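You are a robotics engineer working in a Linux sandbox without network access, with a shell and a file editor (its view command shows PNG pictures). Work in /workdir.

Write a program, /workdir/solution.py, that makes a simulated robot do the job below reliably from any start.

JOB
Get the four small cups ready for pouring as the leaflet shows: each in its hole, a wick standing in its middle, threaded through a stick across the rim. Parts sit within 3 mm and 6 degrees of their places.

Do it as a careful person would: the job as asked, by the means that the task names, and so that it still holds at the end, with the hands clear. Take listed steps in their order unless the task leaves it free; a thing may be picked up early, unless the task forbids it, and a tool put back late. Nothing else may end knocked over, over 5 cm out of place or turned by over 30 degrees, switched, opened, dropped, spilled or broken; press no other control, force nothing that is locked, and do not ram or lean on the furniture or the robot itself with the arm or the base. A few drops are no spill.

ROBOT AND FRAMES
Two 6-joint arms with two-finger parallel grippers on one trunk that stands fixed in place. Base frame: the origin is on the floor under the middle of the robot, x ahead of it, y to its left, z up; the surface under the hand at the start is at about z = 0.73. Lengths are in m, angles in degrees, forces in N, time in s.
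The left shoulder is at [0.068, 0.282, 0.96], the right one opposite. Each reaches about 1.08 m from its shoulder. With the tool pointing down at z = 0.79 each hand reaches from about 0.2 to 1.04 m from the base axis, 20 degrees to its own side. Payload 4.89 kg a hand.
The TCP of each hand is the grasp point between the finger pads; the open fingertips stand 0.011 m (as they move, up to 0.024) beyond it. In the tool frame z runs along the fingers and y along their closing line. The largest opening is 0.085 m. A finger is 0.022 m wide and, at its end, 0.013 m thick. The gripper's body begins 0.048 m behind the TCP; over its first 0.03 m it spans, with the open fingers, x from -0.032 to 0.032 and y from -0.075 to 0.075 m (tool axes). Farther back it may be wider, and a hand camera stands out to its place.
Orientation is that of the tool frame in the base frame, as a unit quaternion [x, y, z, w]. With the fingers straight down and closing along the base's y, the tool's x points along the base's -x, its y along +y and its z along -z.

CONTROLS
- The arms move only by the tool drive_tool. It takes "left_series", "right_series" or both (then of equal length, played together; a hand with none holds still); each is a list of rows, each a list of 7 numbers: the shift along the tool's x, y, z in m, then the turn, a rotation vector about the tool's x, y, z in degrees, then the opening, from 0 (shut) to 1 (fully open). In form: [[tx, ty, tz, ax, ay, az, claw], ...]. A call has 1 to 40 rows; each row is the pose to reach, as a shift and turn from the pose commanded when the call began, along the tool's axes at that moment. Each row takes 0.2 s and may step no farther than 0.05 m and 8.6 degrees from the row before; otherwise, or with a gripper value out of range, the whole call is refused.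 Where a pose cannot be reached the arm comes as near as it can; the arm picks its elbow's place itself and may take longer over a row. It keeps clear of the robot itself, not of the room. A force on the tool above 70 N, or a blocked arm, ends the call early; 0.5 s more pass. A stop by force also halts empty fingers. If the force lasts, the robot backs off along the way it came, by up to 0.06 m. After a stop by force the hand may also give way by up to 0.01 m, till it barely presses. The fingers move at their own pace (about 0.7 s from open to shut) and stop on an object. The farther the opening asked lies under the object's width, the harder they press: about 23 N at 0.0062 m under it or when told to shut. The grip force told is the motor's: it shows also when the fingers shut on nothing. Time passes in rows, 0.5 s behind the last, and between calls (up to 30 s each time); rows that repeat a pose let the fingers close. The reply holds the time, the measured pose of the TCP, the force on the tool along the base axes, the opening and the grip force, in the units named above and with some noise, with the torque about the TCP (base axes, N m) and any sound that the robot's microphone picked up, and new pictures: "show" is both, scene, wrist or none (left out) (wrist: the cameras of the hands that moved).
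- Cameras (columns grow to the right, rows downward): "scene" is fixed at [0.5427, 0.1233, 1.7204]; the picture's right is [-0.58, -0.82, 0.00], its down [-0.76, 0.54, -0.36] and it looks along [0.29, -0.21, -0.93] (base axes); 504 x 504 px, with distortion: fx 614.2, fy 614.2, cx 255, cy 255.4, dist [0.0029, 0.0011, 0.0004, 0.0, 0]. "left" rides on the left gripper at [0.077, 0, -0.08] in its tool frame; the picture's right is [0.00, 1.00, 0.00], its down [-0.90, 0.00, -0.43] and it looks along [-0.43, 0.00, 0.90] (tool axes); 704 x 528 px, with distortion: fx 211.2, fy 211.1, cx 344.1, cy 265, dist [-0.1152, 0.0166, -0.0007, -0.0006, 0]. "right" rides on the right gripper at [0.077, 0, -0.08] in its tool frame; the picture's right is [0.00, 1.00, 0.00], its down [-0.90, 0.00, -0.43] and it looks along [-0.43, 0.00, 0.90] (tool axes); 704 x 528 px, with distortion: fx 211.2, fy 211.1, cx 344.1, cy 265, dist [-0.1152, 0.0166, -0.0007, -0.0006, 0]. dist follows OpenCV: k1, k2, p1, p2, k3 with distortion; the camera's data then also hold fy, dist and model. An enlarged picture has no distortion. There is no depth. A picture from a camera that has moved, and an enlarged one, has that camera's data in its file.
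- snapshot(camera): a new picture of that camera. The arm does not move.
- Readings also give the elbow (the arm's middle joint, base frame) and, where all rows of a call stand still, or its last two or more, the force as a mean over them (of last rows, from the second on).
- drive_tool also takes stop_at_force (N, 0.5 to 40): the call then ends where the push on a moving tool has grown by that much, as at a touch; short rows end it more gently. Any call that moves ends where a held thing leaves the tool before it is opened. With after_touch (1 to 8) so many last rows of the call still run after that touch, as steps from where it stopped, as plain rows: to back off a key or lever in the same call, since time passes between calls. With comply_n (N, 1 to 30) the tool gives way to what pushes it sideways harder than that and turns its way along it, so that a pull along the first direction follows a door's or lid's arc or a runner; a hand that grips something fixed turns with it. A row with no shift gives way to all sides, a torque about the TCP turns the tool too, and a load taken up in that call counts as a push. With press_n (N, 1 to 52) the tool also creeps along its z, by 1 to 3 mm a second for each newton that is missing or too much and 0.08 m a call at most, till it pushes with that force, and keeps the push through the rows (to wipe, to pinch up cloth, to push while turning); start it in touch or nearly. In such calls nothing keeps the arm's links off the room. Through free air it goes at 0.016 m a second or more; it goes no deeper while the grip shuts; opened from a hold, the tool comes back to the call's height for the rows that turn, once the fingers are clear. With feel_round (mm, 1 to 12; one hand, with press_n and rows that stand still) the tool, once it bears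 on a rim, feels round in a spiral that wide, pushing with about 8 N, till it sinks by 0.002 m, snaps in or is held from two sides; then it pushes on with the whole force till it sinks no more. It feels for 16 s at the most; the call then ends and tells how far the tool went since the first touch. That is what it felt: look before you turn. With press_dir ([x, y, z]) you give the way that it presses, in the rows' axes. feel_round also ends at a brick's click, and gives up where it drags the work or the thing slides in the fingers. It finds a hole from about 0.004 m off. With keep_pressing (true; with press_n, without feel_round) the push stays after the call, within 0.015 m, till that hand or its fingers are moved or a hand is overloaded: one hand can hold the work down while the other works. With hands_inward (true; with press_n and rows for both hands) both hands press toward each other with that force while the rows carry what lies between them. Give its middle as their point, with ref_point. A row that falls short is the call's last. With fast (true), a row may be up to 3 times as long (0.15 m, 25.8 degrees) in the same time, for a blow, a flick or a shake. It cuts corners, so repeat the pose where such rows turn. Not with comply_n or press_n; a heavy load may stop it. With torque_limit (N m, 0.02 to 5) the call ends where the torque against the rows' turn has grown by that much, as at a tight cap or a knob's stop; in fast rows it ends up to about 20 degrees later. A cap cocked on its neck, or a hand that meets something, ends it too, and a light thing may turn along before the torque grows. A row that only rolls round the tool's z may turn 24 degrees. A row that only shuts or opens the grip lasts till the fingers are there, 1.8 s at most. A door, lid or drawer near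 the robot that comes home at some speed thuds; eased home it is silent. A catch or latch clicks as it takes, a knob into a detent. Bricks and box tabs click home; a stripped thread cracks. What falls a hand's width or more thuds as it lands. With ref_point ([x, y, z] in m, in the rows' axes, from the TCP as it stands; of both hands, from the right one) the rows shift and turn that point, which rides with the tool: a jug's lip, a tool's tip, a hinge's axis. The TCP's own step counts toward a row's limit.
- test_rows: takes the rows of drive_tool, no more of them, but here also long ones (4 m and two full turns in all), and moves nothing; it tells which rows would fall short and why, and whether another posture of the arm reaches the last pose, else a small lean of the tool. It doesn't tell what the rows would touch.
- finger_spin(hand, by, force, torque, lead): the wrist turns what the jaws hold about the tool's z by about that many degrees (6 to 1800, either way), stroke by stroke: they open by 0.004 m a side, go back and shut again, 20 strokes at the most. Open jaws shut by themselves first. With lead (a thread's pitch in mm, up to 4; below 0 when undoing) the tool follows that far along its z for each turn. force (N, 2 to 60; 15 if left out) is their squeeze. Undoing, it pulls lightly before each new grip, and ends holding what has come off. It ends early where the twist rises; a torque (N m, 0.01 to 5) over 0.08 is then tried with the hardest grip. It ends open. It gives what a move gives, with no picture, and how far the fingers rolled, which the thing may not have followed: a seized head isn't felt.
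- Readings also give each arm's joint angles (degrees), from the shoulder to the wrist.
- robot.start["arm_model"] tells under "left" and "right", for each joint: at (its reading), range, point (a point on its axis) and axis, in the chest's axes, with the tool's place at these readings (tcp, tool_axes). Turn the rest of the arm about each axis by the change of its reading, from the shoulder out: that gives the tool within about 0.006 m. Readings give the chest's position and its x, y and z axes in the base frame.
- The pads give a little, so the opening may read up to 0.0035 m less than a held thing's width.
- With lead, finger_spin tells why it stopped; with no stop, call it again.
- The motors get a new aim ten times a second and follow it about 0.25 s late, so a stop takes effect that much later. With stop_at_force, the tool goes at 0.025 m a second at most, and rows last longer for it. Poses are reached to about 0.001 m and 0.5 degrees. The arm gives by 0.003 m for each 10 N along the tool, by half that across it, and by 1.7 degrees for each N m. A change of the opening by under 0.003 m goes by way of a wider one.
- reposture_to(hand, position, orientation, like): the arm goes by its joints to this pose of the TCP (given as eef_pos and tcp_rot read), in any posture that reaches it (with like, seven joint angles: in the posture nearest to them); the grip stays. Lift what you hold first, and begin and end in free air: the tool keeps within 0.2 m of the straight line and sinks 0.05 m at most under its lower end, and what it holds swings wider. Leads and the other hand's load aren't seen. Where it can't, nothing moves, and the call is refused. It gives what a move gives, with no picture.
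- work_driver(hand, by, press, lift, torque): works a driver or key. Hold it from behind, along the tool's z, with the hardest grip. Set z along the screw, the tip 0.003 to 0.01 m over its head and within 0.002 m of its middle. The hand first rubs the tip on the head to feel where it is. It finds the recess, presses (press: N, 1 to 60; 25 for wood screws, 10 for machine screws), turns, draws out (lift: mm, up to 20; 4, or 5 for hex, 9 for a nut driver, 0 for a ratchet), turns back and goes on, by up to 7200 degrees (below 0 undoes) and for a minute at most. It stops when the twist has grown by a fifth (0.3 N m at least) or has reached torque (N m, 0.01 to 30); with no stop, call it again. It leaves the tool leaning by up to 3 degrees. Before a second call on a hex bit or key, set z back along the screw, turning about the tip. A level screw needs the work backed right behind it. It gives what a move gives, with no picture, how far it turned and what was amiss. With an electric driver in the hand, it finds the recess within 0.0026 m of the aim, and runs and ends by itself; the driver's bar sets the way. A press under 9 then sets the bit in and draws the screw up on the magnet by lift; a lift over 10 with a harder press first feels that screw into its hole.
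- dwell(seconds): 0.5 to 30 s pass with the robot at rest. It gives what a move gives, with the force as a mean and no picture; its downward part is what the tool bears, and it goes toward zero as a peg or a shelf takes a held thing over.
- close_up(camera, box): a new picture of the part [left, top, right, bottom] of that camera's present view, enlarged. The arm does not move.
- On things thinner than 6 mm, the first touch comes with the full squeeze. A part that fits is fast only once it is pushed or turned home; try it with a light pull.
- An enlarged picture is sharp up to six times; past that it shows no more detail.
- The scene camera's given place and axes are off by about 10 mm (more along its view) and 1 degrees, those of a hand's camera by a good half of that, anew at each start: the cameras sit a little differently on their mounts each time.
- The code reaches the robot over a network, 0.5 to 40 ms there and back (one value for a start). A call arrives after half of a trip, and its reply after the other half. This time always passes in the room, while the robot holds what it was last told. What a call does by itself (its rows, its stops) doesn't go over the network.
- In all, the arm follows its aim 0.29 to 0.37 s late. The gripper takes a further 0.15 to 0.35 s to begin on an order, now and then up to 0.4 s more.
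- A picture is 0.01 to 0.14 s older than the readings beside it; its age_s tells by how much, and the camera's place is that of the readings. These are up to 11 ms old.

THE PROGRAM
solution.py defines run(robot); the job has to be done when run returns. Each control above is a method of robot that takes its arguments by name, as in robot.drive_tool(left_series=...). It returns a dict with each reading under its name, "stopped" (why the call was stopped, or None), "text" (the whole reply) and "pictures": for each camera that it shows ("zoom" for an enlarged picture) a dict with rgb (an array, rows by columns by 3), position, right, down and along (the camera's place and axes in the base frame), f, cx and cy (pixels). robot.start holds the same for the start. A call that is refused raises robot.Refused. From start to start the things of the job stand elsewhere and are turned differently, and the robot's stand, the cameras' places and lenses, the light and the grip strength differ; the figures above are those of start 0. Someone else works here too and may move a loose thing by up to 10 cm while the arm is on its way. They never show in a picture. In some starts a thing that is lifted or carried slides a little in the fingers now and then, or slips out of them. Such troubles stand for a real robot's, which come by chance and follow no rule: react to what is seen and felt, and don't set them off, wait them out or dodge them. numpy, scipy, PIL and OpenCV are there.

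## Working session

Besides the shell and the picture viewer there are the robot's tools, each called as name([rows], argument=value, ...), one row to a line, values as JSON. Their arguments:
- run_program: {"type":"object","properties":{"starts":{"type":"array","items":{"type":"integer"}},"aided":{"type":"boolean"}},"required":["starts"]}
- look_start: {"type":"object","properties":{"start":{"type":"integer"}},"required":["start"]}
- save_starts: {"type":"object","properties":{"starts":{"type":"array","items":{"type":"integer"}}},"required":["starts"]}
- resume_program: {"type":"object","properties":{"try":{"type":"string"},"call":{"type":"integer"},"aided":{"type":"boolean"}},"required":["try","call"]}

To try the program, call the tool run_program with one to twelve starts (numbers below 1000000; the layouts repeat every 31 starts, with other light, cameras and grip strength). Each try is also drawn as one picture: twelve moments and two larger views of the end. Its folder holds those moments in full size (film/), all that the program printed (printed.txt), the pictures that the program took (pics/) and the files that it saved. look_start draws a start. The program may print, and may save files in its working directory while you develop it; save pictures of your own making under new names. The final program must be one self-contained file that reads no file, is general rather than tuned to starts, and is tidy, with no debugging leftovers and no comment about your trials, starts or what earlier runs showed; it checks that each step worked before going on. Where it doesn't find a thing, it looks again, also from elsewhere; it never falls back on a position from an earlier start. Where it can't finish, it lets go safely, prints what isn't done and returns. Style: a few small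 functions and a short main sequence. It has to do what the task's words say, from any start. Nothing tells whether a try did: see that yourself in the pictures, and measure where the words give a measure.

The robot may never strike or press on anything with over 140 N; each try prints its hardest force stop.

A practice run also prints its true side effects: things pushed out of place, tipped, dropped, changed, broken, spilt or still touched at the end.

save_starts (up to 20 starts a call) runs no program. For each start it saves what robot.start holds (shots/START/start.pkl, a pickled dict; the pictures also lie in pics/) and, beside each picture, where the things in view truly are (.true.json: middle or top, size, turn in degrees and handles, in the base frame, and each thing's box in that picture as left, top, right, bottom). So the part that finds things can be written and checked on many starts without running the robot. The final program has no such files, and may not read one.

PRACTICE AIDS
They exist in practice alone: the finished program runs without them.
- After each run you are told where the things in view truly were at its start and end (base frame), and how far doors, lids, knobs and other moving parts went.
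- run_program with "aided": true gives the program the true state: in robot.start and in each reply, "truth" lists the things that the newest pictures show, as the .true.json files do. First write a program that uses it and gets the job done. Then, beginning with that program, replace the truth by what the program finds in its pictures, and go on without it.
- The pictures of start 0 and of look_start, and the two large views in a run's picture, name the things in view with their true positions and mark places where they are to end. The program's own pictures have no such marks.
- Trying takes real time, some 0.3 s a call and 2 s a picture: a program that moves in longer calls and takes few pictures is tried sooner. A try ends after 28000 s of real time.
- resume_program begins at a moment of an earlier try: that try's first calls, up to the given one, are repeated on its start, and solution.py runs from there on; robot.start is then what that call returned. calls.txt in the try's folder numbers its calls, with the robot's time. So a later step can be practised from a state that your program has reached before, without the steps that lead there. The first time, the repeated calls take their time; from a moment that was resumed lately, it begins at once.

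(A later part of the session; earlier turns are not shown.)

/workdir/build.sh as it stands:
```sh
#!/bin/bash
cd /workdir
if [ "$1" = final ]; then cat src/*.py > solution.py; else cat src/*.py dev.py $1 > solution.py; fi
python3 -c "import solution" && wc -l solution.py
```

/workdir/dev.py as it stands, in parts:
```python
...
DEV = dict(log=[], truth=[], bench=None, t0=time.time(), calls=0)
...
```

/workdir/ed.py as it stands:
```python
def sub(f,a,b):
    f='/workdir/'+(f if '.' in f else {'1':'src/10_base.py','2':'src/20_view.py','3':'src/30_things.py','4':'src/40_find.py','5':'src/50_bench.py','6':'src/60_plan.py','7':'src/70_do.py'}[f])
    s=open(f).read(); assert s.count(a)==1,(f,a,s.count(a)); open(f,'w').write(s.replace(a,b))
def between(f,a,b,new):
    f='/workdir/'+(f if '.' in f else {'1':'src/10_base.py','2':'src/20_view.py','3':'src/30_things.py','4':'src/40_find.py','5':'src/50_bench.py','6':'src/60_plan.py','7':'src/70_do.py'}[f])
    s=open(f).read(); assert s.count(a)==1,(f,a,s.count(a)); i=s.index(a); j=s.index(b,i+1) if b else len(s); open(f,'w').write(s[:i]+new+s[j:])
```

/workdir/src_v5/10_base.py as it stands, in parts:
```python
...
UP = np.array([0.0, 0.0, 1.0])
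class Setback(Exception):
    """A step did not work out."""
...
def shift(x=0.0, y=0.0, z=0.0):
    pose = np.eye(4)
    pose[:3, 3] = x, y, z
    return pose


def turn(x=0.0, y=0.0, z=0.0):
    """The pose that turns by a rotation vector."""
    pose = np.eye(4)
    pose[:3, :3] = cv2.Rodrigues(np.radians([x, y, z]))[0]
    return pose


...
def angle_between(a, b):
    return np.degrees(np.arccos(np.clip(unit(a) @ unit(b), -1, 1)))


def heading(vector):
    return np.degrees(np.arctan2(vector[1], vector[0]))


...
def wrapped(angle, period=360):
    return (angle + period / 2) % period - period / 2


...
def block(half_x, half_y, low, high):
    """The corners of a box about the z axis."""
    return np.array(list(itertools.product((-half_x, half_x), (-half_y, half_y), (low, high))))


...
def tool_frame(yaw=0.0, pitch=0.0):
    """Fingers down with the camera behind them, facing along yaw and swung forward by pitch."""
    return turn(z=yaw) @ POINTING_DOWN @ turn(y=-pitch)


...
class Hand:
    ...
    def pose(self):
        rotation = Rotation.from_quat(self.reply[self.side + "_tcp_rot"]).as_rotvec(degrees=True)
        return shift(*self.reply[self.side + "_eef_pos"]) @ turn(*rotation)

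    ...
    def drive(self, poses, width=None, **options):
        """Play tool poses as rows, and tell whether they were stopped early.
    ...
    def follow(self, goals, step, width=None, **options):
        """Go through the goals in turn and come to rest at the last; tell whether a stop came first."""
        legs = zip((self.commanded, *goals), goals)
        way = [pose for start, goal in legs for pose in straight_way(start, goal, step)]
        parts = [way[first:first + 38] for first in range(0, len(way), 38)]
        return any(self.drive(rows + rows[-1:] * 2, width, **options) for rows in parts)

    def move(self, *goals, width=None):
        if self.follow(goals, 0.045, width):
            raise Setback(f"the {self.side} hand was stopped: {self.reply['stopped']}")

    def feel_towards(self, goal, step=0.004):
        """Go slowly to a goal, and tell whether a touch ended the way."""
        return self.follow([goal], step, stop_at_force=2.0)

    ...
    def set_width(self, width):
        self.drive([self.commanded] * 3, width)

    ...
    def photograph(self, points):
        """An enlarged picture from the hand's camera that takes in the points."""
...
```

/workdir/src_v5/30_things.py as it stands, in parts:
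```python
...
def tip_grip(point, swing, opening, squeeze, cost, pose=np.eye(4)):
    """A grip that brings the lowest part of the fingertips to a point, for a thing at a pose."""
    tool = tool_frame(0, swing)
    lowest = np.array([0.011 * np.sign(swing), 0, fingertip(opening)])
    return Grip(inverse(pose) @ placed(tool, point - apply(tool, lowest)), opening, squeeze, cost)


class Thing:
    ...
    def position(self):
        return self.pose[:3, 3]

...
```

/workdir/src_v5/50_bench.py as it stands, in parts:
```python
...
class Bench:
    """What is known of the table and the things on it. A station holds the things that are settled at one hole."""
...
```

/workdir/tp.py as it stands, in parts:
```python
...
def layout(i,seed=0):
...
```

```bash
cd /workdir && (python3 tp.py $(seq 0 2 30) > o1.txt 2>&1 & python3 tp.py $(seq 1 2 30) > o2.txt 2>&1; wait); cat o1.txt o2.txt | sort -n | sed 's/ [CW][lr][0-3]:[0-9.]*//g'
```

```text
0 [4, 4, 4] 2s Sr0:2.4/4.0 Sr1:3.0/4.0 Sr2:3.1/3.9 DRAG(r t33 [  0. -25.] 0) Sr3:1.4/4.0
1 [4, 4, 4] 13s Sr0:1.8/4.7 Sr1:1.2/13.1 Sr2:1.7/4.0 DRAG(r t0 [ -1. -25.] 0) Sr3:1.4/4.0
2 [4, 4, 4] 1s Sl0:1.6/4.0 Sr1:1.2/13.1 Sr2:1.6/4.9 Sr3:1.1/13.1
3 [4, 4, 4] 2s Sr0:1.7/4.4 Sr1:1.5/4.5 Sr2:2.3/4.0 Sr3:1.9/4.0
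4 [4, 4, 4] 3s Sl0:1.8/4.2 Sr1:1.7/3.9 Sr2:2.4/3.4 DRAG(r t37 [24.  3.] 30) Sr3:2.6/4.0
5 [4, 4, 4] 2s Sr0:1.8/4.0 Sr1:1.9/5.0 Sr2:2.4/3.7 Sr3:2.4/4.2
6 [4, 4, 4] 2s Sr0:1.5/6.5 Sr1:1.7/4.0 Sr2:1.8/4.3 Sr3:2.2/4.0
7 [4, 4, 4] 4s Sr0:1.6/3.8 Sr1:2.5/4.0 DRAG(r t0 [24. -7.] 0) Sr2:1.9/4.0 Sr3:2.5/3.4
8 [4, 4, 4] 12s Sr0:1.3/9.0 Sl1:3.1/3.4 Sr2:4.1/2.2 DRAG(r t18 [24. -7.] 0) Sr3:2.1/2.9
9 [4, 4, 4] 2s Sr0:1.6/5.8 Sr1:1.8/4.3 Sr2:2.2/4.0 Sr3:3.2/4.1
10 [4, 4, 4] 3s Sr0:1.7/4.0 Sr1:2.4/4.0 Sr2:2.4/5.4 Sr3:2.6/3.2
11 [4, 4, 4] 8s Sr0:2.1/2.8 Sr1:1.9/4.4 Sr2:2.2/4.0 DRAG(r t0 [24.  5.] 30) Sr3:3.0/4.0
12 [4, 4, 4] 2s Sr0:1.8/3.6 Sr1:1.6/4.0 Sr2:2.2/4.0 Sr3:1.8/3.9
13 [4, 4, 4] 8s Sr0:1.4/7.6 Sr1:1.9/4.0 Sr2:3.2/4.0 Sr3:3.5/4.0
14 [4, 4, 4] 1s Sr0:1.7/4.2 Sr1:1.2/13.1 Sr2:2.3/2.3 Sr3:1.9/4.5
15 [4, 4, 4] 5s Sr0:2.1/3.1 Sr1:1.8/4.0 Sr2:2.9/2.2 Sr3:2.8/3.0
16 [4, 4, 4] 1s Sr0:1.3/11.1 Sl1:1.5/3.8 Sr2:1.1/5.4 Sr3:1.9/4.0
17 [4, 4, 4] 9s CrREL(890.0 -189.2 762.6 yaw 158.69 tilt 84.0):8.4 Sr0:1.2/13.1 Sr1:1.5/4.6 Sr2:3.1/3.4 Sr3:3.0/4.0
18 [4, 4, 4] 17s Sr0:2.1/4.0 Sr1:1.5/4.0 DRAG(r t10 [ 0. 25.] 0) Sr2:2.1/4.0 Sr3:2.6/4.0
19 [4, 4, 4] 14s Sr0:1.6/4.0 Sr1:1.4/5.8 Sr2:1.6/4.0 DRAG(r t0 [-25.  -1.] 0) Sr3:3.2/3.0
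20 [4, 4, 4] 17s Sr0:1.8/4.0 Sr1:1.8/4.0 Sr2:1.9/5.7 DRAG(r t0 [-70.  -4.] 0) Sr3:2.5/4.0
21 [4, 4, 4] 1s Sr0:1.2/13.1 Sr1:1.7/4.1 Sr2:1.6/4.2 Sr3:1.5/4.0
22 [4, 4, 4] 2s Sl0:1.6/3.8 Sr1:1.6/4.4 Sr2:1.5/5.1 Sr3:3.1/4.0
23 [4, 4, 4] 6s Sr0:1.6/4.0 Sr1:1.6/4.0 Sr2:1.4/5.7 Sr3:2.7/4.0
24 [4, 4, 4] 1s Sr0:1.6/4.0 Sr1:1.2/13.1 Sr2:1.9/4.3 Sr3:1.6/4.0
25 [4, 4, 4] 2s Sr0:1.1/4.6 Sr1:1.8/4.0 Sr2:2.3/4.0 Sr3:2.1/2.8
26 [4, 4, 4] 8s Sl0:1.4/4.3 Sr1:2.6/4.0 Sr2:3.4/4.0 Sr3:4.6/4.0
27 [4, 4, 4] 2s Sl0:1.2/3.9 Sr1:1.7/6.0 Sr2:1.7/4.2 Sr3:2.4/4.0
28 [4, 4, 4] 2s Sr0:1.6/4.7 Sr1:1.5/4.8 Sr2:2.3/4.0 Sr3:2.6/4.1
29 [4, 4, 4] 3s Sr0:2.2/3.4 Sr1:2.5/3.2 Sr2:2.6/4.0 DRAG(r t32 [ 20. -15.] 0) Sr3:1.7/4.0
30 [4, 4, 4] 31s Sr0:2.6/4.9 Sr1:2.7/4.7 Sr2:2.4/5.0 DRAG(r t0 [-24.   7.] 30) Sr3:3.3/4.0
```

```bash
cd /workdir && cat x_drop.py | head -40; python3 - <<'E'
from tp import *
for i in range(31):
    b=layout(i)
    print(i,'H(%.0f %.0f)'%tuple(b.holder.position[:2]*1000),' '.join('(%.0f %.0f %.0f y%.0f t%.0f)'%(*((t.position-b.holder.position*[1,1,0])*1000),heading(t.pose[:3,0]),angle_between(t.pose[:3,2],UP)) for t in b.loose if isinstance(t,Stick)))
E
```

```text
def drop_wicks(bench):
    H = bench.holder.position
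    if H[1] > -0.03: spots = [(H + [0.11, 0.1, 0.1], 35, 0), (H + [0.1, -0.1, 0.1], -35, 0), (bench.place_for(Cup, 1)[:3, 3] + [0.008, 0.008, 0.165], 12, 0)]
    else: spots = [(H + [0.1, 0.1, 0.1], 20, 0), (H + [0.12, -0.1, 0.08], 0, -35), (H + [0.02, -0.083, 0.16], 0, 0)]
    for spot, tilt, swing in spots:
        while True:
            plan = next_plan(bench, Wick)
            if not plan.thing.examined: examine(bench, plan.hand, plan.thing)
            elif pick(bench, plan): break
        hand = plan.hand
        tool = placed(tool_frame(hand.facing(spot), -swing) @ turn(x=tilt), spot)
        bench.travel(hand, bench.raised(tool, hand.outline, UP))
        hand.feel_towards(tool)
        hand.load = None
        hand.set_width(0.03)
        bench.withdraw(hand)
    print('dropped, call', DEV['calls'])
    raise Setback('test drop')
_advance = advance
def advance(bench, kind):
    if kind is Wick and not DEV.get('dropped'):
        DEV['dropped'] = True
        drop_wicks(bench)
    _advance(bench, kind)
0 H(787 -5) (-82 -352 731 y101 t0) (16 -327 736 y0 t33) (212 -310 731 y-118 t0) (171 -210 738 y-39 t9)
1 H(737 -55) (-79 -306 737 y-116 t11) (32 -334 731 y178 t0) (72 -255 752 y-90 t0) (197 -325 731 y-133 t0)
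2 H(737 -5) (-102 -244 731 y-85 t0) (24 -255 752 y-90 t0) (19 -348 736 y-36 t8) (120 -255 752 y-90 t0)
3 H(737 -105) (-83 -294 737 y47 t8) (102 -168 740 y-94 t0) (-7 -351 737 y-70 t7) (192 -332 731 y78 t0)
4 H(787 -5) (-63 -240 739 y-112 t17) (-3 -325 740 y-139 t12) (155 -203 740 y-179 t10) (159 -316 737 y89 t37)
5 H(737 -55) (-69 -372 731 y-49 t0) (53 -313 740 y160 t0) (132 -337 738 y-90 t8) (159 -127 739 y158 t10)
6 H(737 -105) (-24 -255 752 y-90 t0) (213 -255 731 y-130 t0) (-52 -242 740 y81 t0) (122 -333 739 y66 t9)
7 H(737 -5) (-58 -303 740 y175 t10) (-44 -253 740 y-17 t0) (180 -274 731 y-106 t0) (158 -240 740 y49 t12)
8 H(737 -5) (-71 -275 736 y79 t17) (161 -258 739 y-106 t18) (152 -326 739 y-9 t24) (120 -255 752 y-90 t0)
9 H(737 45) (-38 -351 737 y-79 t6) (169 -335 738 y115 t12) (116 -342 737 y-45 t9) (198 -214 731 y69 t0)
10 H(737 -5) (-73 -334 731 y92 t0) (13 -336 737 y161 t13) (156 -257 741 y153 t11) (183 -161 731 y-77 t0)
11 H(787 -105) (-76 -266 737 y49 t9) (171 -145 731 y-85 t0) (-76 -332 732 y-104 t0) (212 -286 731 y-169 t0)
12 H(737 45) (-53 -344 731 y10 t0) (54 -337 737 y-27 t11) (144 -238 740 y-167 t0) (148 -345 737 y-56 t8)
13 H(737 45) (-60 -331 731 y-38 t0) (186 -129 731 y-93 t0) (170 -255 738 y22 t8) (188 -371 731 y71 t0)
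14 H(787 -55) (-46 -342 737 y-137 t9) (128 -314 740 y-7 t0) (72 -255 752 y-90 t0) (165 -253 739 y19 t9)
15 H(737 -105) (-68 -291 739 y-58 t12) (202 -301 731 y120 t0) (112 -344 731 y-17 t0) (163 -337 737 y-27 t11)
16 H(737 -5) (-24 -255 752 y-90 t0) (-87 -337 737 y-147 t6) (-69 -266 739 y125 t11) (211 -326 731 y-74 t0)
17 H(787 -55) (-25 -303 740 y-24 t0) (24 -255 752 y-90 t0) (122 -352 737 y-112 t7) (197 -327 731 y71 t0)
18 H(737 -55) (-27 -270 743 y-1 t10) (151 -216 740 y-22 t0) (-28 -315 740 y-45 t0) (110 -371 731 y5 t0)
19 H(737 -55) (-68 -367 731 y155 t0) (161 -248 739 y-176 t9) (10 -254 740 y-178 t0) (148 -319 740 y25 t0)
20 H(787 -105) (-10 -365 731 y54 t0) (131 -317 740 y61 t0) (41 -251 740 y-177 t0) (183 -264 737 y154 t7)
21 H(737 -5) (-24 -255 752 y-90 t0) (3 -338 737 y-141 t10) (77 -343 737 y112 t7) (210 -309 731 y22 t0)
22 H(737 -5) (-65 -235 739 y162 t9) (176 -335 737 y-21 t13) (52 -346 737 y78 t7) (190 -172 731 y-95 t0)
23 H(737 -55) (-45 -262 740 y-147 t0) (199 -344 731 y-157 t0) (49 -361 731 y19 t0) (190 -263 737 y-161 t6)
24 H(737 -55) (-45 -319 740 y25 t0) (169 -222 738 y38 t9) (72 -255 752 y-90 t0) (209 -322 731 y141 t0)
25 H(737 -105) (-85 -314 737 y179 t7) (185 -86 731 y-81 t0) (159 -367 731 y125 t0) (157 -247 740 y174 t10)
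26 H(737 45) (-29 -330 731 y-1 t0) (-63 -274 740 y-61 t14) (109 -198 740 y14 t0) (258 -289 731 y135 t0)
27 H(737 -5) (-51 -301 740 y152 t0) (-83 -206 737 y-37 t8) (-3 -346 737 y59 t7) (137 -337 738 y-38 t10)
28 H(737 -55) (-40 -303 740 y168 t0) (35 -348 737 y112 t7) (122 -347 737 y70 t7) (168 -250 738 y-57 t11)
29 H(737 -105) (-53 -269 740 y-152 t0) (184 -309 737 y128 t8) (127 -256 740 y177 t0) (136 -354 736 y52 t32)
30 H(787 45) (-80 -295 737 y-111 t11) (5 -202 740 y164 t0) (36 -335 738 y122 t9) (182 -280 737 y-139 t8)
```

```bash
cd /workdir && cat > x_drag.py <<'E'


def _run(robot):
    bench = Bench(robot); hand = bench.hands[1]
    T = [t for t in robot.start['truth']]
    H = np.array([t for t in T if 'holder' in t['name']][0]['centre'])
    sticks = [t for t in T if 'stick' in t['name'] and t['tilt'] % 180 < 1 and t['centre'][2] < 0.745]
    print([(t['centre'], t['yaw']) for t in sticks])
    def now(c):
        hand.photograph(np.array(c) + block(0.06, 0.06, 0, 0))
        t = min([t for t in DEV['now'] if 'stick' in t['name']], key=lambda t: np.linalg.norm(np.subtract(t['centre'], c)))
        return t
    for t in sticks:
        if t['centre'][0] > H[0] + 0.2: continue
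        c = np.array(t['centre']); home = c.copy()
        hand.move(shift(*hand.pose[:2, 3], 0.92) @ tool_frame(), shift(*c[:2], 0.92) @ tool_frame())
        print('stick', c, t['yaw'])
        for press, step, width, swing, across in PLAN:
            yaw = wrapped(t['yaw'] + 90, 180)
            c = np.array(t['centre'])
            g = tip_grip(np.zeros(3), swing, width, width, 0)
            tool = shift(*c + 0.0015 * UP) @ turn(z=yaw) @ g.tool
            d = turn(z=t['yaw'] + 90 * across)[:3, 0]
            if d @ (home - c) < 0: d = -d
            hand.move(shift(z=0.02) @ tool, width=width)
            hand.set_width(width)
            touched = hand.feel_towards(shift(z=-0.004) @ tool, 0.002)
            z0 = (hand.pose - tool)[2, 3]
            p0 = hand.pose[:3, 3]
            end = shift(*0.014 * d) @ hand.commanded
            if press > 0:
                hand.drive([hand.commanded] * 3, press_n=press, press_dir=(-hand.commanded[2, :3]).tolist())
                end = shift(*0.014 * d) @ hand.commanded
                hand.follow([end], step, press_n=press, press_dir=(-hand.commanded[2, :3]).tolist())
            else:
                hand.move(shift(z=press * 0.0003) @ hand.commanded)
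                hand.follow([shift(*0.014 * d) @ hand.commanded], step)
            f = hand.reply['right_wrist_force']; moved = hand.pose[:3, 3] - p0
            hand.move(shift(z=0.02) @ hand.pose)
            t2 = now(c)
            got = np.subtract(t2['centre'], c)
            print('  press %4.1f step %.1f w %2.0f swing %3.0f %s: touch %s z0 %.1f fingers %.1f stick %.1f side %.1f dyaw %.0f force %s' % (
                press, step * 1000, width * 1000, swing, 'across' if across else 'along ', touched, z0 * 1000, moved @ d * 1000, got @ d * 1000,
                np.cross(d, got)[2] * 1000, wrapped(t2['yaw'] - t['yaw'], 180), f))
            t = t2
        hand.move(shift(*hand.pose[:2, 3], 0.92) @ tool_frame())
PLAN = [(4, 0.0013, 0.04, 0, 0), (4, 0.0013, 0.04, 0, 0), (4, 0.0013, 0.04, 0, 1), (4, 0.0013, 0.04, 0, 1),
        (1.5, 0.0013, 0.04, 0, 0), (12, 0.0013, 0.04, 0, 0), (4, 0.007, 0.04, 0, 0), (12, 0.007, 0.04, 0, 0),
        (4, 0.0013, 0.0, 0, 0), (4, 0.0013, 0.0, 0, 0), (4, 0.0013, 0.075, 0, 0), (4, 0.0013, 0.075, 0, 0),
        (4, 0.0013, 0.04, 20, 0), (4, 0.0013, 0.04, -20, 0), (4, 0.0013, 0.04, 20, 1), (4, 0.0013, 0.04, 20, 1),
        (-4, 0.002, 0.04, 0, 0), (-10, 0.002, 0.04, 0, 0)]
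E
./build.sh x_drag.py
```

```text
1807 solution.py
```

run_program(starts=[3,26], aided=true)

```text
start 3: the program ran to its end; ended at 69 s after 42 calls; force stops 0; side effects: none; picture: runs/022_start3/film.png
truly, at the start (base frame, m): small paper cup middle [0.845, -0.146, 0.77], turned 0.0 degrees; long wick middle [0.72, 0.145, 0.784], turned 0.0 degrees; drilled craft stick middle [0.654, -0.399, 0.737], turned 47.0 degrees; small paper cup middle [0.845, 0.02, 0.77], turned 40.0 degrees; long wick middle [0.763, 0.097, 0.784], turned 0.0 degrees; drilled craft stick middle [0.839, -0.273, 0.74], turned -94.0 degrees; small paper cup middle [0.918, -0.235, 0.761], turned 23.0 degrees; long wick middle [0.806, 0.145, 0.784], turned 0.0 degrees; drilled craft stick middle [0.73, -0.456, 0.737], turned -70.0 degrees; small paper cup middle [0.845, -0.063, 0.77], turned 120.0 degrees; long wick middle [0.849, 0.097, 0.784], turned 0.0 degrees; drilled craft stick middle [0.929, -0.437, 0.732], turned 78.0 degrees; polka dot cup holder middle [0.737, -0.105, 0.753], turned -90.0 degrees; cup board middle [0.785, -0.12, 0.74], turned -90.0 degrees
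truly, at the end (base frame, m): small paper cup middle [0.845, -0.146, 0.77], turned 0.0 degrees; long wick middle [0.72, 0.145, 0.784], turned 0.0 degrees; drilled craft stick middle [0.654, -0.399, 0.737], turned 47.0 degrees; small paper cup middle [0.845, 0.02, 0.77], turned 40.0 degrees; long wick middle [0.763, 0.097, 0.784], turned 0.0 degrees; drilled craft stick middle [0.841, -0.272, 0.74], turned -95.0 degrees; small paper cup middle [0.918, -0.235, 0.761], turned 23.0 degrees; long wick middle [0.806, 0.145, 0.784], turned 0.0 degrees; drilled craft stick middle [0.73, -0.456, 0.737], turned -70.0 degrees; small paper cup middle [0.845, -0.063, 0.77], turned 120.0 degrees; long wick middle [0.849, 0.097, 0.784], turned 0.0 degrees; drilled craft stick middle [0.929, -0.437, 0.732], turned 78.0 degrees; cup board middle [0.785, -0.12, 0.74], turned -90.0 degrees; polka dot cup holder middle [0.737, -0.105, 0.753], turned -90.0 degrees; cup leaflet middle [1.07, -0.12, 0.863], turned -90.0 degrees
[([0.839, -0.273, 0.74], -94.0), ([0.929, -0.437, 0.732], 78.0)]
stick [ 0.8 -0.3  0.7] -94.0
  press  4.0 step 1.3 w 40 swing   0 along : touch True z0 0.4 fingers 13.0 stick 6.0 side 0.4 dyaw 0 force [-0.8, 0.7, 4.1]
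  press  4.0 step 1.3 w 40 swing   0 along : touch True z0 0.3 fingers 13.7 stick 6.1 side -0.6 dyaw 0 force [-0.8, -2.3, 4.7]
  press  4.0 step 1.3 w 40 swing   0 across: touch True z0 0.2 fingers 13.4 stick 9.0 side -0.4 dyaw 0 force [0.4, -1.2, 4.0]
  press  4.0 step 1.3 w 40 swing   0 across: touch True z0 0.3 fingers 13.2 stick 10.0 side 0.7 dyaw 0 force [-1.5, 0.8, 4.2]
  press  1.5 step 1.3 w 40 swing   0 along : touch True z0 0.1 fingers 14.6 stick 5.1 side -1.6 dyaw 0 force [0.7, 0.8, 2.4]
      stop: stopped in row 3 (right hand): the held thing left the tool; the commanded pose is now the [ 841.  -264.3  775.5] [-0.9, 0.1, 0.6]
Traceback (most recent call last):
  File "solution.py", line 1752, in run
    _run(Spy(robot))
    ~~~~^^^^^^^^^^^^
  File "solution.py", line 1795, in _run
    hand.move(shift(z=0.02) @ hand.pose)
    ~~~~~~~~~^^^^^^^^^^^^^^^^^^^^^^^^^^^
  File "solution.py", line 252, in move
    raise Setback(f"the {self.side} hand was stopped: {self.reply['stopped']}")
<run_path>.Setback: the right hand was stopped: stopped in row 3 (right hand): the held thing left the tool; the commanded pose is now the measured one
Traceback (most recent call last):
  File "solution.py", line 1752, in run
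    _run(Spy(robot))
    ~~~~^^^^^^^^^^^^
  File "solution.py", line 1795, in _run
    hand.move(shift(z=0.02) @ hand.pose)
    ~~~~~~~~~^^^^^^^^^^^^^^^^^^^^^^^^^^^
  File "solution.py", line 252, in move
    raise Setback(f"the {self.side} hand was stopped: {self.reply['stopped']}")
<run_path>.Setback: the right hand was stopped: stopped in row 3 (right hand): the held thing left the tool; the commanded pose is now the measured one

real 91 cpu 2 clock 69 calls 42 pictures 5

start 26: the program ran to its end; ended at 69 s after 42 calls; force stops 0; side effects: none; picture: runs/022_start26/film.png
truly, at the start (base frame, m): small paper cup middle [0.845, 0.004, 0.77], turned 0.0 degrees; long wick middle [0.72, 0.295, 0.784], turned 0.0 degrees; drilled craft stick middle [0.708, -0.285, 0.732], turned -1.0 degrees; small paper cup middle [0.845, 0.17, 0.77], turned 40.0 degrees; long wick middle [0.763, 0.247, 0.784], turned 0.0 degrees; drilled craft stick middle [0.674, -0.229, 0.739], turned -60.0 degrees; small paper cup middle [0.845, -0.079, 0.77], turned 80.0 degrees; long wick middle [0.806, 0.295, 0.784], turned 0.0 degrees; drilled craft stick middle [0.846, -0.153, 0.74], turned 14.0 degrees; small paper cup middle [0.929, 0.034, 0.761], turned -95.0 degrees; long wick middle [0.849, 0.247, 0.784], turned 0.0 degrees; drilled craft stick middle [0.995, -0.244, 0.732], turned 135.0 degrees; polka dot cup holder middle [0.737, 0.045, 0.753], turned -90.0 degrees; cup board middle [0.785, 0.03, 0.74], turned -90.0 degrees
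truly, at the end (base frame, m): small paper cup middle [0.845, 0.004, 0.77], turned 0.0 degrees; long wick middle [0.72, 0.295, 0.784], turned 0.0 degrees; drilled craft stick middle [0.708, -0.285, 0.732], turned -1.0 degrees; small paper cup middle [0.845, 0.17, 0.77], turned 40.0 degrees; long wick middle [0.763, 0.247, 0.784], turned 0.0 degrees; drilled craft stick middle [0.669, -0.227, 0.738], turned -45.0 degrees; small paper cup middle [0.845, -0.079, 0.77], turned 80.0 degrees; long wick middle [0.806, 0.295, 0.784], turned 0.0 degrees; drilled craft stick middle [0.846, -0.153, 0.74], turned 14.0 degrees; small paper cup middle [0.929, 0.034, 0.761], turned -95.0 degrees; long wick middle [0.849, 0.247, 0.784], turned 0.0 degrees; drilled craft stick middle [0.995, -0.244, 0.732], turned 135.0 degrees; cup board middle [0.785, 0.03, 0.74], turned -90.0 degrees; polka dot cup holder middle [0.737, 0.045, 0.753], turned -90.0 degrees
[([0.708, -0.285, 0.732], -1.0), ([0.846, -0.153, 0.74], 14.0), ([0.995, -0.244, 0.732], 135.0)]
stick [ 0.7 -0.3  0.7] -1.0
  press  4.0 step 1.3 w 40 swing   0 along : touch True z0 5.3 fingers 13.8 stick 0.0 side 0.0 dyaw 0 force [-4.7, -1.1, 5.3]
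  press  4.0 step 1.3 w 40 swing   0 along : touch True z0 5.4 fingers 13.5 stick 0.0 side 0.0 dyaw 0 force [-2.2, 0.7, 4.1]
  press  4.0 step 1.3 w 40 swing   0 across: touch True z0 5.2 fingers 13.1 stick 0.0 side 0.0 dyaw 0 force [0.6, -3.0, 3.9]
  press  4.0 step 1.3 w 40 swing   0 across: touch True z0 5.2 fingers 12.6 stick 0.0 side 0.0 dyaw 0 force [-0.5, -4.9, 6.0]
  press  1.5 step 1.3 w 40 swing   0 along : touch True z0 5.3 fingers 13.8 stick 0.0 side 0.0 dyaw 0 force [0.2, 0.4, 3.1]
      stop: stopped in row 3 (right hand): the held thing left the tool; the commanded pose is now the [ 721.7 -284.9  765.2] [-1.0, 0.9, -0.7]
Traceback (most recent call last):
  File "solution.py", line 1752, in run
    _run(Spy(robot))
    ~~~~^^^^^^^^^^^^
  File "solution.py", line 1795, in _run
    hand.move(shift(z=0.02) @ hand.pose)
    ~~~~~~~~~^^^^^^^^^^^^^^^^^^^^^^^^^^^
  File "solution.py", line 252, in move
    raise Setback(f"the {self.side} hand was stopped: {self.reply['stopped']}")
<run_path>.Setback: the right hand was stopped: stopped in row 3 (right hand): the held thing left the tool; the commanded pose is now the measured one
Traceback (most recent call last):
  File "solution.py", line 1752, in run
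    _run(Spy(robot))
    ~~~~^^^^^^^^^^^^
  File "solution.py", line 1795, in _run
    hand.move(shift(z=0.02) @ hand.pose)
    ~~~~~~~~~^^^^^^^^^^^^^^^^^^^^^^^^^^^
  File "solution.py", line 252, in move
    raise Setback(f"the {self.side} hand was stopped: {self.reply['stopped']}")
<run_path>.Setback: the right hand was stopped: stopped in row 3 (right hand): the held thing left the tool; the commanded pose is now the measured one

real 98 cpu 2 clock 69 calls 42 pictures 5
```

```bash
cd /workdir && python3 - <<'E'
from ed import *
sub('1','''        if self.follow(goals, 0.045, width):
            raise Setback(f"the {self.side} hand was stopped: {self.reply['stopped']}")
''','''        """Go through free air. A hand that holds nothing goes on when it is told that a thing has left it."""
        stopped = self.follow(goals, 0.045, width)
        if stopped and self.load is None and "left the tool" in self.reply["stopped"]:
            nearest = np.argmin([np.linalg.norm((goal - self.pose)[:3, 3]) for goal in goals])
            stopped = self.follow(goals[nearest:], 0.045, width)
        if stopped:
            raise Setback(f"the {self.side} hand was stopped: {self.reply['stopped']}")
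''')
sub('x_drag.py',"if t['centre'][0] > H[0] + 0.2: continue","if t['centre'][0] > H[0] + 0.2 or t['centre'][0] < H[0]: continue")
sub('x_drag.py',"""(4, 0.0013, 0.04, 0, 0), (4, 0.0013, 0.04, 0, 0), (4, 0.0013, 0.04, 0, 1), (4, 0.0013, 0.04, 0, 1),
        (1.5,""","""(4, 0.0013, 0.04, 0, 0), (4, 0.0013, 0.04, 0, 1),
        (1.5,""")
E
./build.sh x_drag.py
```

```text
1812 solution.py
```

run_program(starts=[3,26], aided=true)

```text
start 3: the program ran to its end; ended at 359 s after 230 calls; force stops 0; side effects: none; picture: runs/023_start3/film.png
truly, at the start (base frame, m): small paper cup middle [0.845, -0.146, 0.77], turned 0.0 degrees; long wick middle [0.72, 0.145, 0.784], turned 0.0 degrees; drilled craft stick middle [0.654, -0.399, 0.737], turned 47.0 degrees; small paper cup middle [0.845, 0.02, 0.77], turned 40.0 degrees; long wick middle [0.763, 0.097, 0.784], turned 0.0 degrees; drilled craft stick middle [0.839, -0.273, 0.74], turned -94.0 degrees; small paper cup middle [0.918, -0.235, 0.761], turned 23.0 degrees; long wick middle [0.806, 0.145, 0.784], turned 0.0 degrees; drilled craft stick middle [0.73, -0.456, 0.737], turned -70.0 degrees; small paper cup middle [0.845, -0.063, 0.77], turned 120.0 degrees; long wick middle [0.849, 0.097, 0.784], turned 0.0 degrees; drilled craft stick middle [0.929, -0.437, 0.732], turned 78.0 degrees; polka dot cup holder middle [0.737, -0.105, 0.753], turned -90.0 degrees; cup board middle [0.785, -0.12, 0.74], turned -90.0 degrees
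truly, at the end (base frame, m): small paper cup middle [0.845, -0.147, 0.77], turned 0.0 degrees; long wick middle [0.72, 0.145, 0.784], turned 0.0 degrees; drilled craft stick middle [0.654, -0.399, 0.737], turned 47.0 degrees; small paper cup middle [0.845, 0.019, 0.77], turned 40.0 degrees; long wick middle [0.763, 0.097, 0.784], turned 0.0 degrees; drilled craft stick middle [0.837, -0.268, 0.74], turned -94.0 degrees; small paper cup middle [0.918, -0.235, 0.761], turned 23.0 degrees; long wick middle [0.806, 0.145, 0.784], turned 0.0 degrees; drilled craft stick middle [0.73, -0.456, 0.737], turned -70.0 degrees; small paper cup middle [0.845, -0.064, 0.77], turned 120.0 degrees; long wick middle [0.849, 0.097, 0.784], turned 0.0 degrees; drilled craft stick middle [0.925, -0.43, 0.732], turned 78.0 degrees; cup leaflet middle [1.07, -0.12, 0.863], turned -90.0 degrees; cup board middle [0.785, -0.12, 0.74], turned -90.0 degrees; polka dot cup holder middle [0.737, -0.105, 0.753], turned -90.0 degrees
fingers 14.2 stick 5.1 side -1.6 dyaw 0 force [-0.6, -2.1, 4.8]
stick [ 0.9 -0.4  0.7] 78.0
  press  4.0 step 1.3 w 40 swing   0 along : touch True z0 -0.7 fingers 14.2 stick 7.5 side -1.5 dyaw 0 force [0.1, -1.8, 4.4]
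  press  4.0 step 1.3 w 40 swing   0 across: touch True z0 -0.7 fingers 15.1 stick 11.2 side 0.3 dyaw 1 force [1.5, 0.4, 2.4]
  press  1.5 step 1.3 w 40 swing   0 along : touch True z0 -0.8 fingers 13.9 stick 5.3 side -1.0 dyaw -1 force [0.0, -0.1, 1.0]
  press 12.0 step 1.3 w 40 swing   0 along : touch True z0 -0.7 fingers 11.1 stick 9.0 side 0.9 dyaw 1 force [0.8, 4.7, 11.7]
  press  4.0 step 7.0 w 40 swing   0 along : touch True z0 -0.7 fingers 12.9 stick 4.1 side -0.2 dyaw 0 force [0.2, -0.9, 3.6]
  press 12.0 step 7.0 w 40 swing   0 along : touch True z0 -0.8 fingers 10.9 stick 5.3 side -1.0 dyaw 0 force [-1.2, -4.5, 12.0]
  press  4.0 step 1.3 w  0 swing   0 along : touch True z0 -0.6 fingers 13.2 stick 7.9 side 1.5 dyaw 0 force [0.5, 1.7, 4.8]
  press  4.0 step 1.3 w  0 swing   0 along : touch True z0 -0.7 fingers 13.5 stick 7.3 side -0.6 dyaw -1 force [-0.7, -1.2, 4.7]
  press  4.0 step 1.3 w 75 swing   0 along : touch True z0 -0.9 fingers 12.9 stick 7.1 side 0.5 dyaw 1 force [-0.7, 1.0, 4.4]
  press  4.0 step 1.3 w 75 swing   0 along : touch True z0 -1.0 fingers 12.9 stick 12.2 side 0.3 dyaw 0 force [-1.1, -2.9, 4.3]
  press  4.0 step 1.3 w 40 swing  20 along : touch True z0 -0.9 fingers 12.7 stick 9.2 side -0.2 dyaw 0 force [-0.2, 0.5, 4.0]
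      text: right hand out of reach, approached as far as the arm can: row 6 (row 6: joint 3 at its end (1 is at the shoulder); short by 0.001 m and 6.0 degrees)
      text: right hand out of reach, approached as far as the arm can: row 6 (row 6: joint 3 at its end (1 is at the shoulder); short by 0.004 m and 1.0 degrees)
  press  4.0 step 1.3 w 40 swing -20 along : touch False z0 7.9 fingers 13.4 stick 7.1 side 0.4 dyaw 0 force [-0.9, -0.3, 3.3]
  press  4.0 step 1.3 w 40 swing  20 across: touch True z0 -0.9 fingers 13.8 stick 12.2 side 0.3 dyaw -1 force [0.0, 0.7, 4.6]
  press  4.0 step 1.3 w 40 swing  20 across: touch True z0 -1.1 fingers 13.8 stick 11.2 side 0.3 dyaw 1 force [1.6, -0.6, 5.1]
  press -4.0 step 2.0 w 40 swing   0 along : touch True z0 -0.7 fingers 13.3 stick 5.1 side -0.0 dyaw 0 force [-0.2, -0.4, 1.9]
  press -10.0 step 2.0 w 40 swing   0 along : touch True z0 -0.7 fingers 13.3 stick 6.3 side -0.8 dyaw -1 force [-0.2, -2.2, 4.6]
real 483 cpu 7 clock 359 calls 230 pictures 32

start 26: the program ran to its end; ended at 187 s after 115 calls; force stops 0; side effects: none; picture: runs/023_start26/film.png
truly, at the start (base frame, m): small paper cup middle [0.845, 0.004, 0.77], turned 0.0 degrees; long wick middle [0.72, 0.295, 0.784], turned 0.0 degrees; drilled craft stick middle [0.708, -0.285, 0.732], turned -1.0 degrees; small paper cup middle [0.845, 0.17, 0.77], turned 40.0 degrees; long wick middle [0.763, 0.247, 0.784], turned 0.0 degrees; drilled craft stick middle [0.674, -0.229, 0.739], turned -60.0 degrees; small paper cup middle [0.845, -0.079, 0.77], turned 80.0 degrees; long wick middle [0.806, 0.295, 0.784], turned 0.0 degrees; drilled craft stick middle [0.846, -0.153, 0.74], turned 14.0 degrees; small paper cup middle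 [0.929, 0.034, 0.761], turned -95.0 degrees; long wick middle [0.849, 0.247, 0.784], turned 0.0 degrees; drilled craft stick middle [0.995, -0.244, 0.732], turned 135.0 degrees; polka dot cup holder middle [0.737, 0.045, 0.753], turned -90.0 degrees; cup board middle [0.785, 0.03, 0.74], turned -90.0 degrees
truly, at the end (base frame, m): small paper cup middle [0.846, -0.005, 0.77], turned 0.0 degrees; long wick middle [0.722, 0.287, 0.784], turned 0.0 degrees; drilled craft stick middle [0.708, -0.292, 0.732], turned 0.0 degrees; small paper cup middle [0.846, 0.162, 0.77], turned 40.0 degrees; long wick middle [0.764, 0.239, 0.784], turned 0.0 degrees; drilled craft stick middle [0.673, -0.236, 0.739], turned -63.0 degrees; small paper cup middle [0.846, -0.088, 0.77], turned 80.0 degrees; long wick middle [0.808, 0.287, 0.784], turned 0.0 degrees; drilled craft stick middle [0.85, -0.158, 0.74], turned 13.0 degrees; small paper cup middle [0.929, 0.034, 0.761], turned -95.0 degrees; long wick middle [0.85, 0.239, 0.784], turned 0.0 degrees; drilled craft stick middle [0.995, -0.244, 0.732], turned 135.0 degrees; cup board middle [0.786, 0.022, 0.74], turned -90.0 degrees; polka dot cup holder middle [0.738, 0.037, 0.753], turned -90.0 degrees; cup leaflet middle [1.07, 0.03, 0.863], turned -90.0 degrees
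[([0.708, -0.285, 0.732], -1.0), ([0.846, -0.153, 0.74], 14.0), ([0.995, -0.244, 0.732], 135.0)]
stick [ 0.8 -0.2  0.7] 14.0
  press  4.0 step 1.3 w 40 swing   0 along : touch True z0 0.2 fingers 13.3 stick 6.1 side -0.5 dyaw 0 force [-2.1, -0.4, 2.9]
  press  4.0 step 1.3 w 40 swing   0 across: touch True z0 0.5 fingers 14.3 stick 10.4 side 0.5 dyaw 0 force [-0.7, -0.9, 4.4]
  press  1.5 step 1.3 w 40 swing   0 along : touch True z0 0.3 fingers 14.1 stick 5.1 side -0.2 dyaw 0 force [1.1, -0.2, 2.6]
      stop: stopped in row 3 (right hand): the held thing left the tool; the commanded pose is now the [ 830.4 -147.1  767.9] [-0.4, -0.1, -0.4]
  press 12.0 step 1.3 w 40 swing   0 along : touch True z0 0.2 fingers 11.1 stick 1.0 side -0.2 dyaw 0 force [4.5, 0.4, 13.4]
  press  4.0 step 7.0 w 40 swing   0 along : touch True z0 0.4 fingers 13.3 stick 2.9 side -0.7 dyaw 0 force [-2.2, -0.2, 5.1]
  press 12.0 step 7.0 w 40 swing   0 along : touch True z0 0.2 fingers 10.8 stick 1.9 side -0.5 dyaw 0 force [4.7, 2.1, 10.6]
  press  4.0 step 1.3 w  0 swing   0 along : touch True z0 0.2 fingers 13.1 stick 8.5 side 1.0 dyaw 0 force [2.7, 0.7, 4.2]
  press  4.0 step 1.3 w  0 swing   0 along : touch True z0 0.2 fingers 14.1 stick 8.2 side 0.0 dyaw 0 force [-1.1, -0.7, 2.0]
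  press  4.0 step 1.3 w 75 swing   0 along : touch True z0 -0.1 fingers 13.4 stick 4.1 side 0.0 dyaw 0 force [2.3, -0.1, 3.8]
  press  4.0 step 1.3 w 75 swing   0 along : touch True z0 0.3 fingers 13.7 stick 7.0 side -0.7 dyaw -1 force [-0.4, -0.3, 3.8]
  press  4.0 step 1.3 w 40 swing  20 along : touch True z0 0.4 fingers 12.5 stick 5.1 side -0.2 dyaw 0 force [2.0, -0.4, 4.5]
  press  4.0 step 1.3 w 40 swing -20 along : touch True z0 0.2 fingers 13.7 stick 5.1 side -0.2 dyaw 0 force [-2.7, -0.5, 3.7]
  press  4.0 step 1.3 w 40 swing  20 across: touch True z0 0.3 fingers 10.2 stick 6.8 side -1.6 dyaw 0 force [-1.9, 6.4, 3.0]
  press  4.0 step 1.3 w 40 swing  20 across: touch True z0 0.3 fingers 9.9 stick 7.3 side 0.4 dyaw 0 force [-1.4, 9.0, 3.4]
  press -4.0 step 2.0 w 40 swing   0 along : touch True z0 0.2 fingers 13.6 stick 4.1 side 0.1 dyaw 0 force [0.8, -0.3, 1.9]
  press -10.0 step 2.0 w 40 swing   0 along : touch True z0 0.1 fingers 12.8 stick 5.1 side -0.2 dyaw 0 force [-4.7, -1.5, 9.9]
real 273 cpu 4 clock 187 calls 115 pictures 16
```

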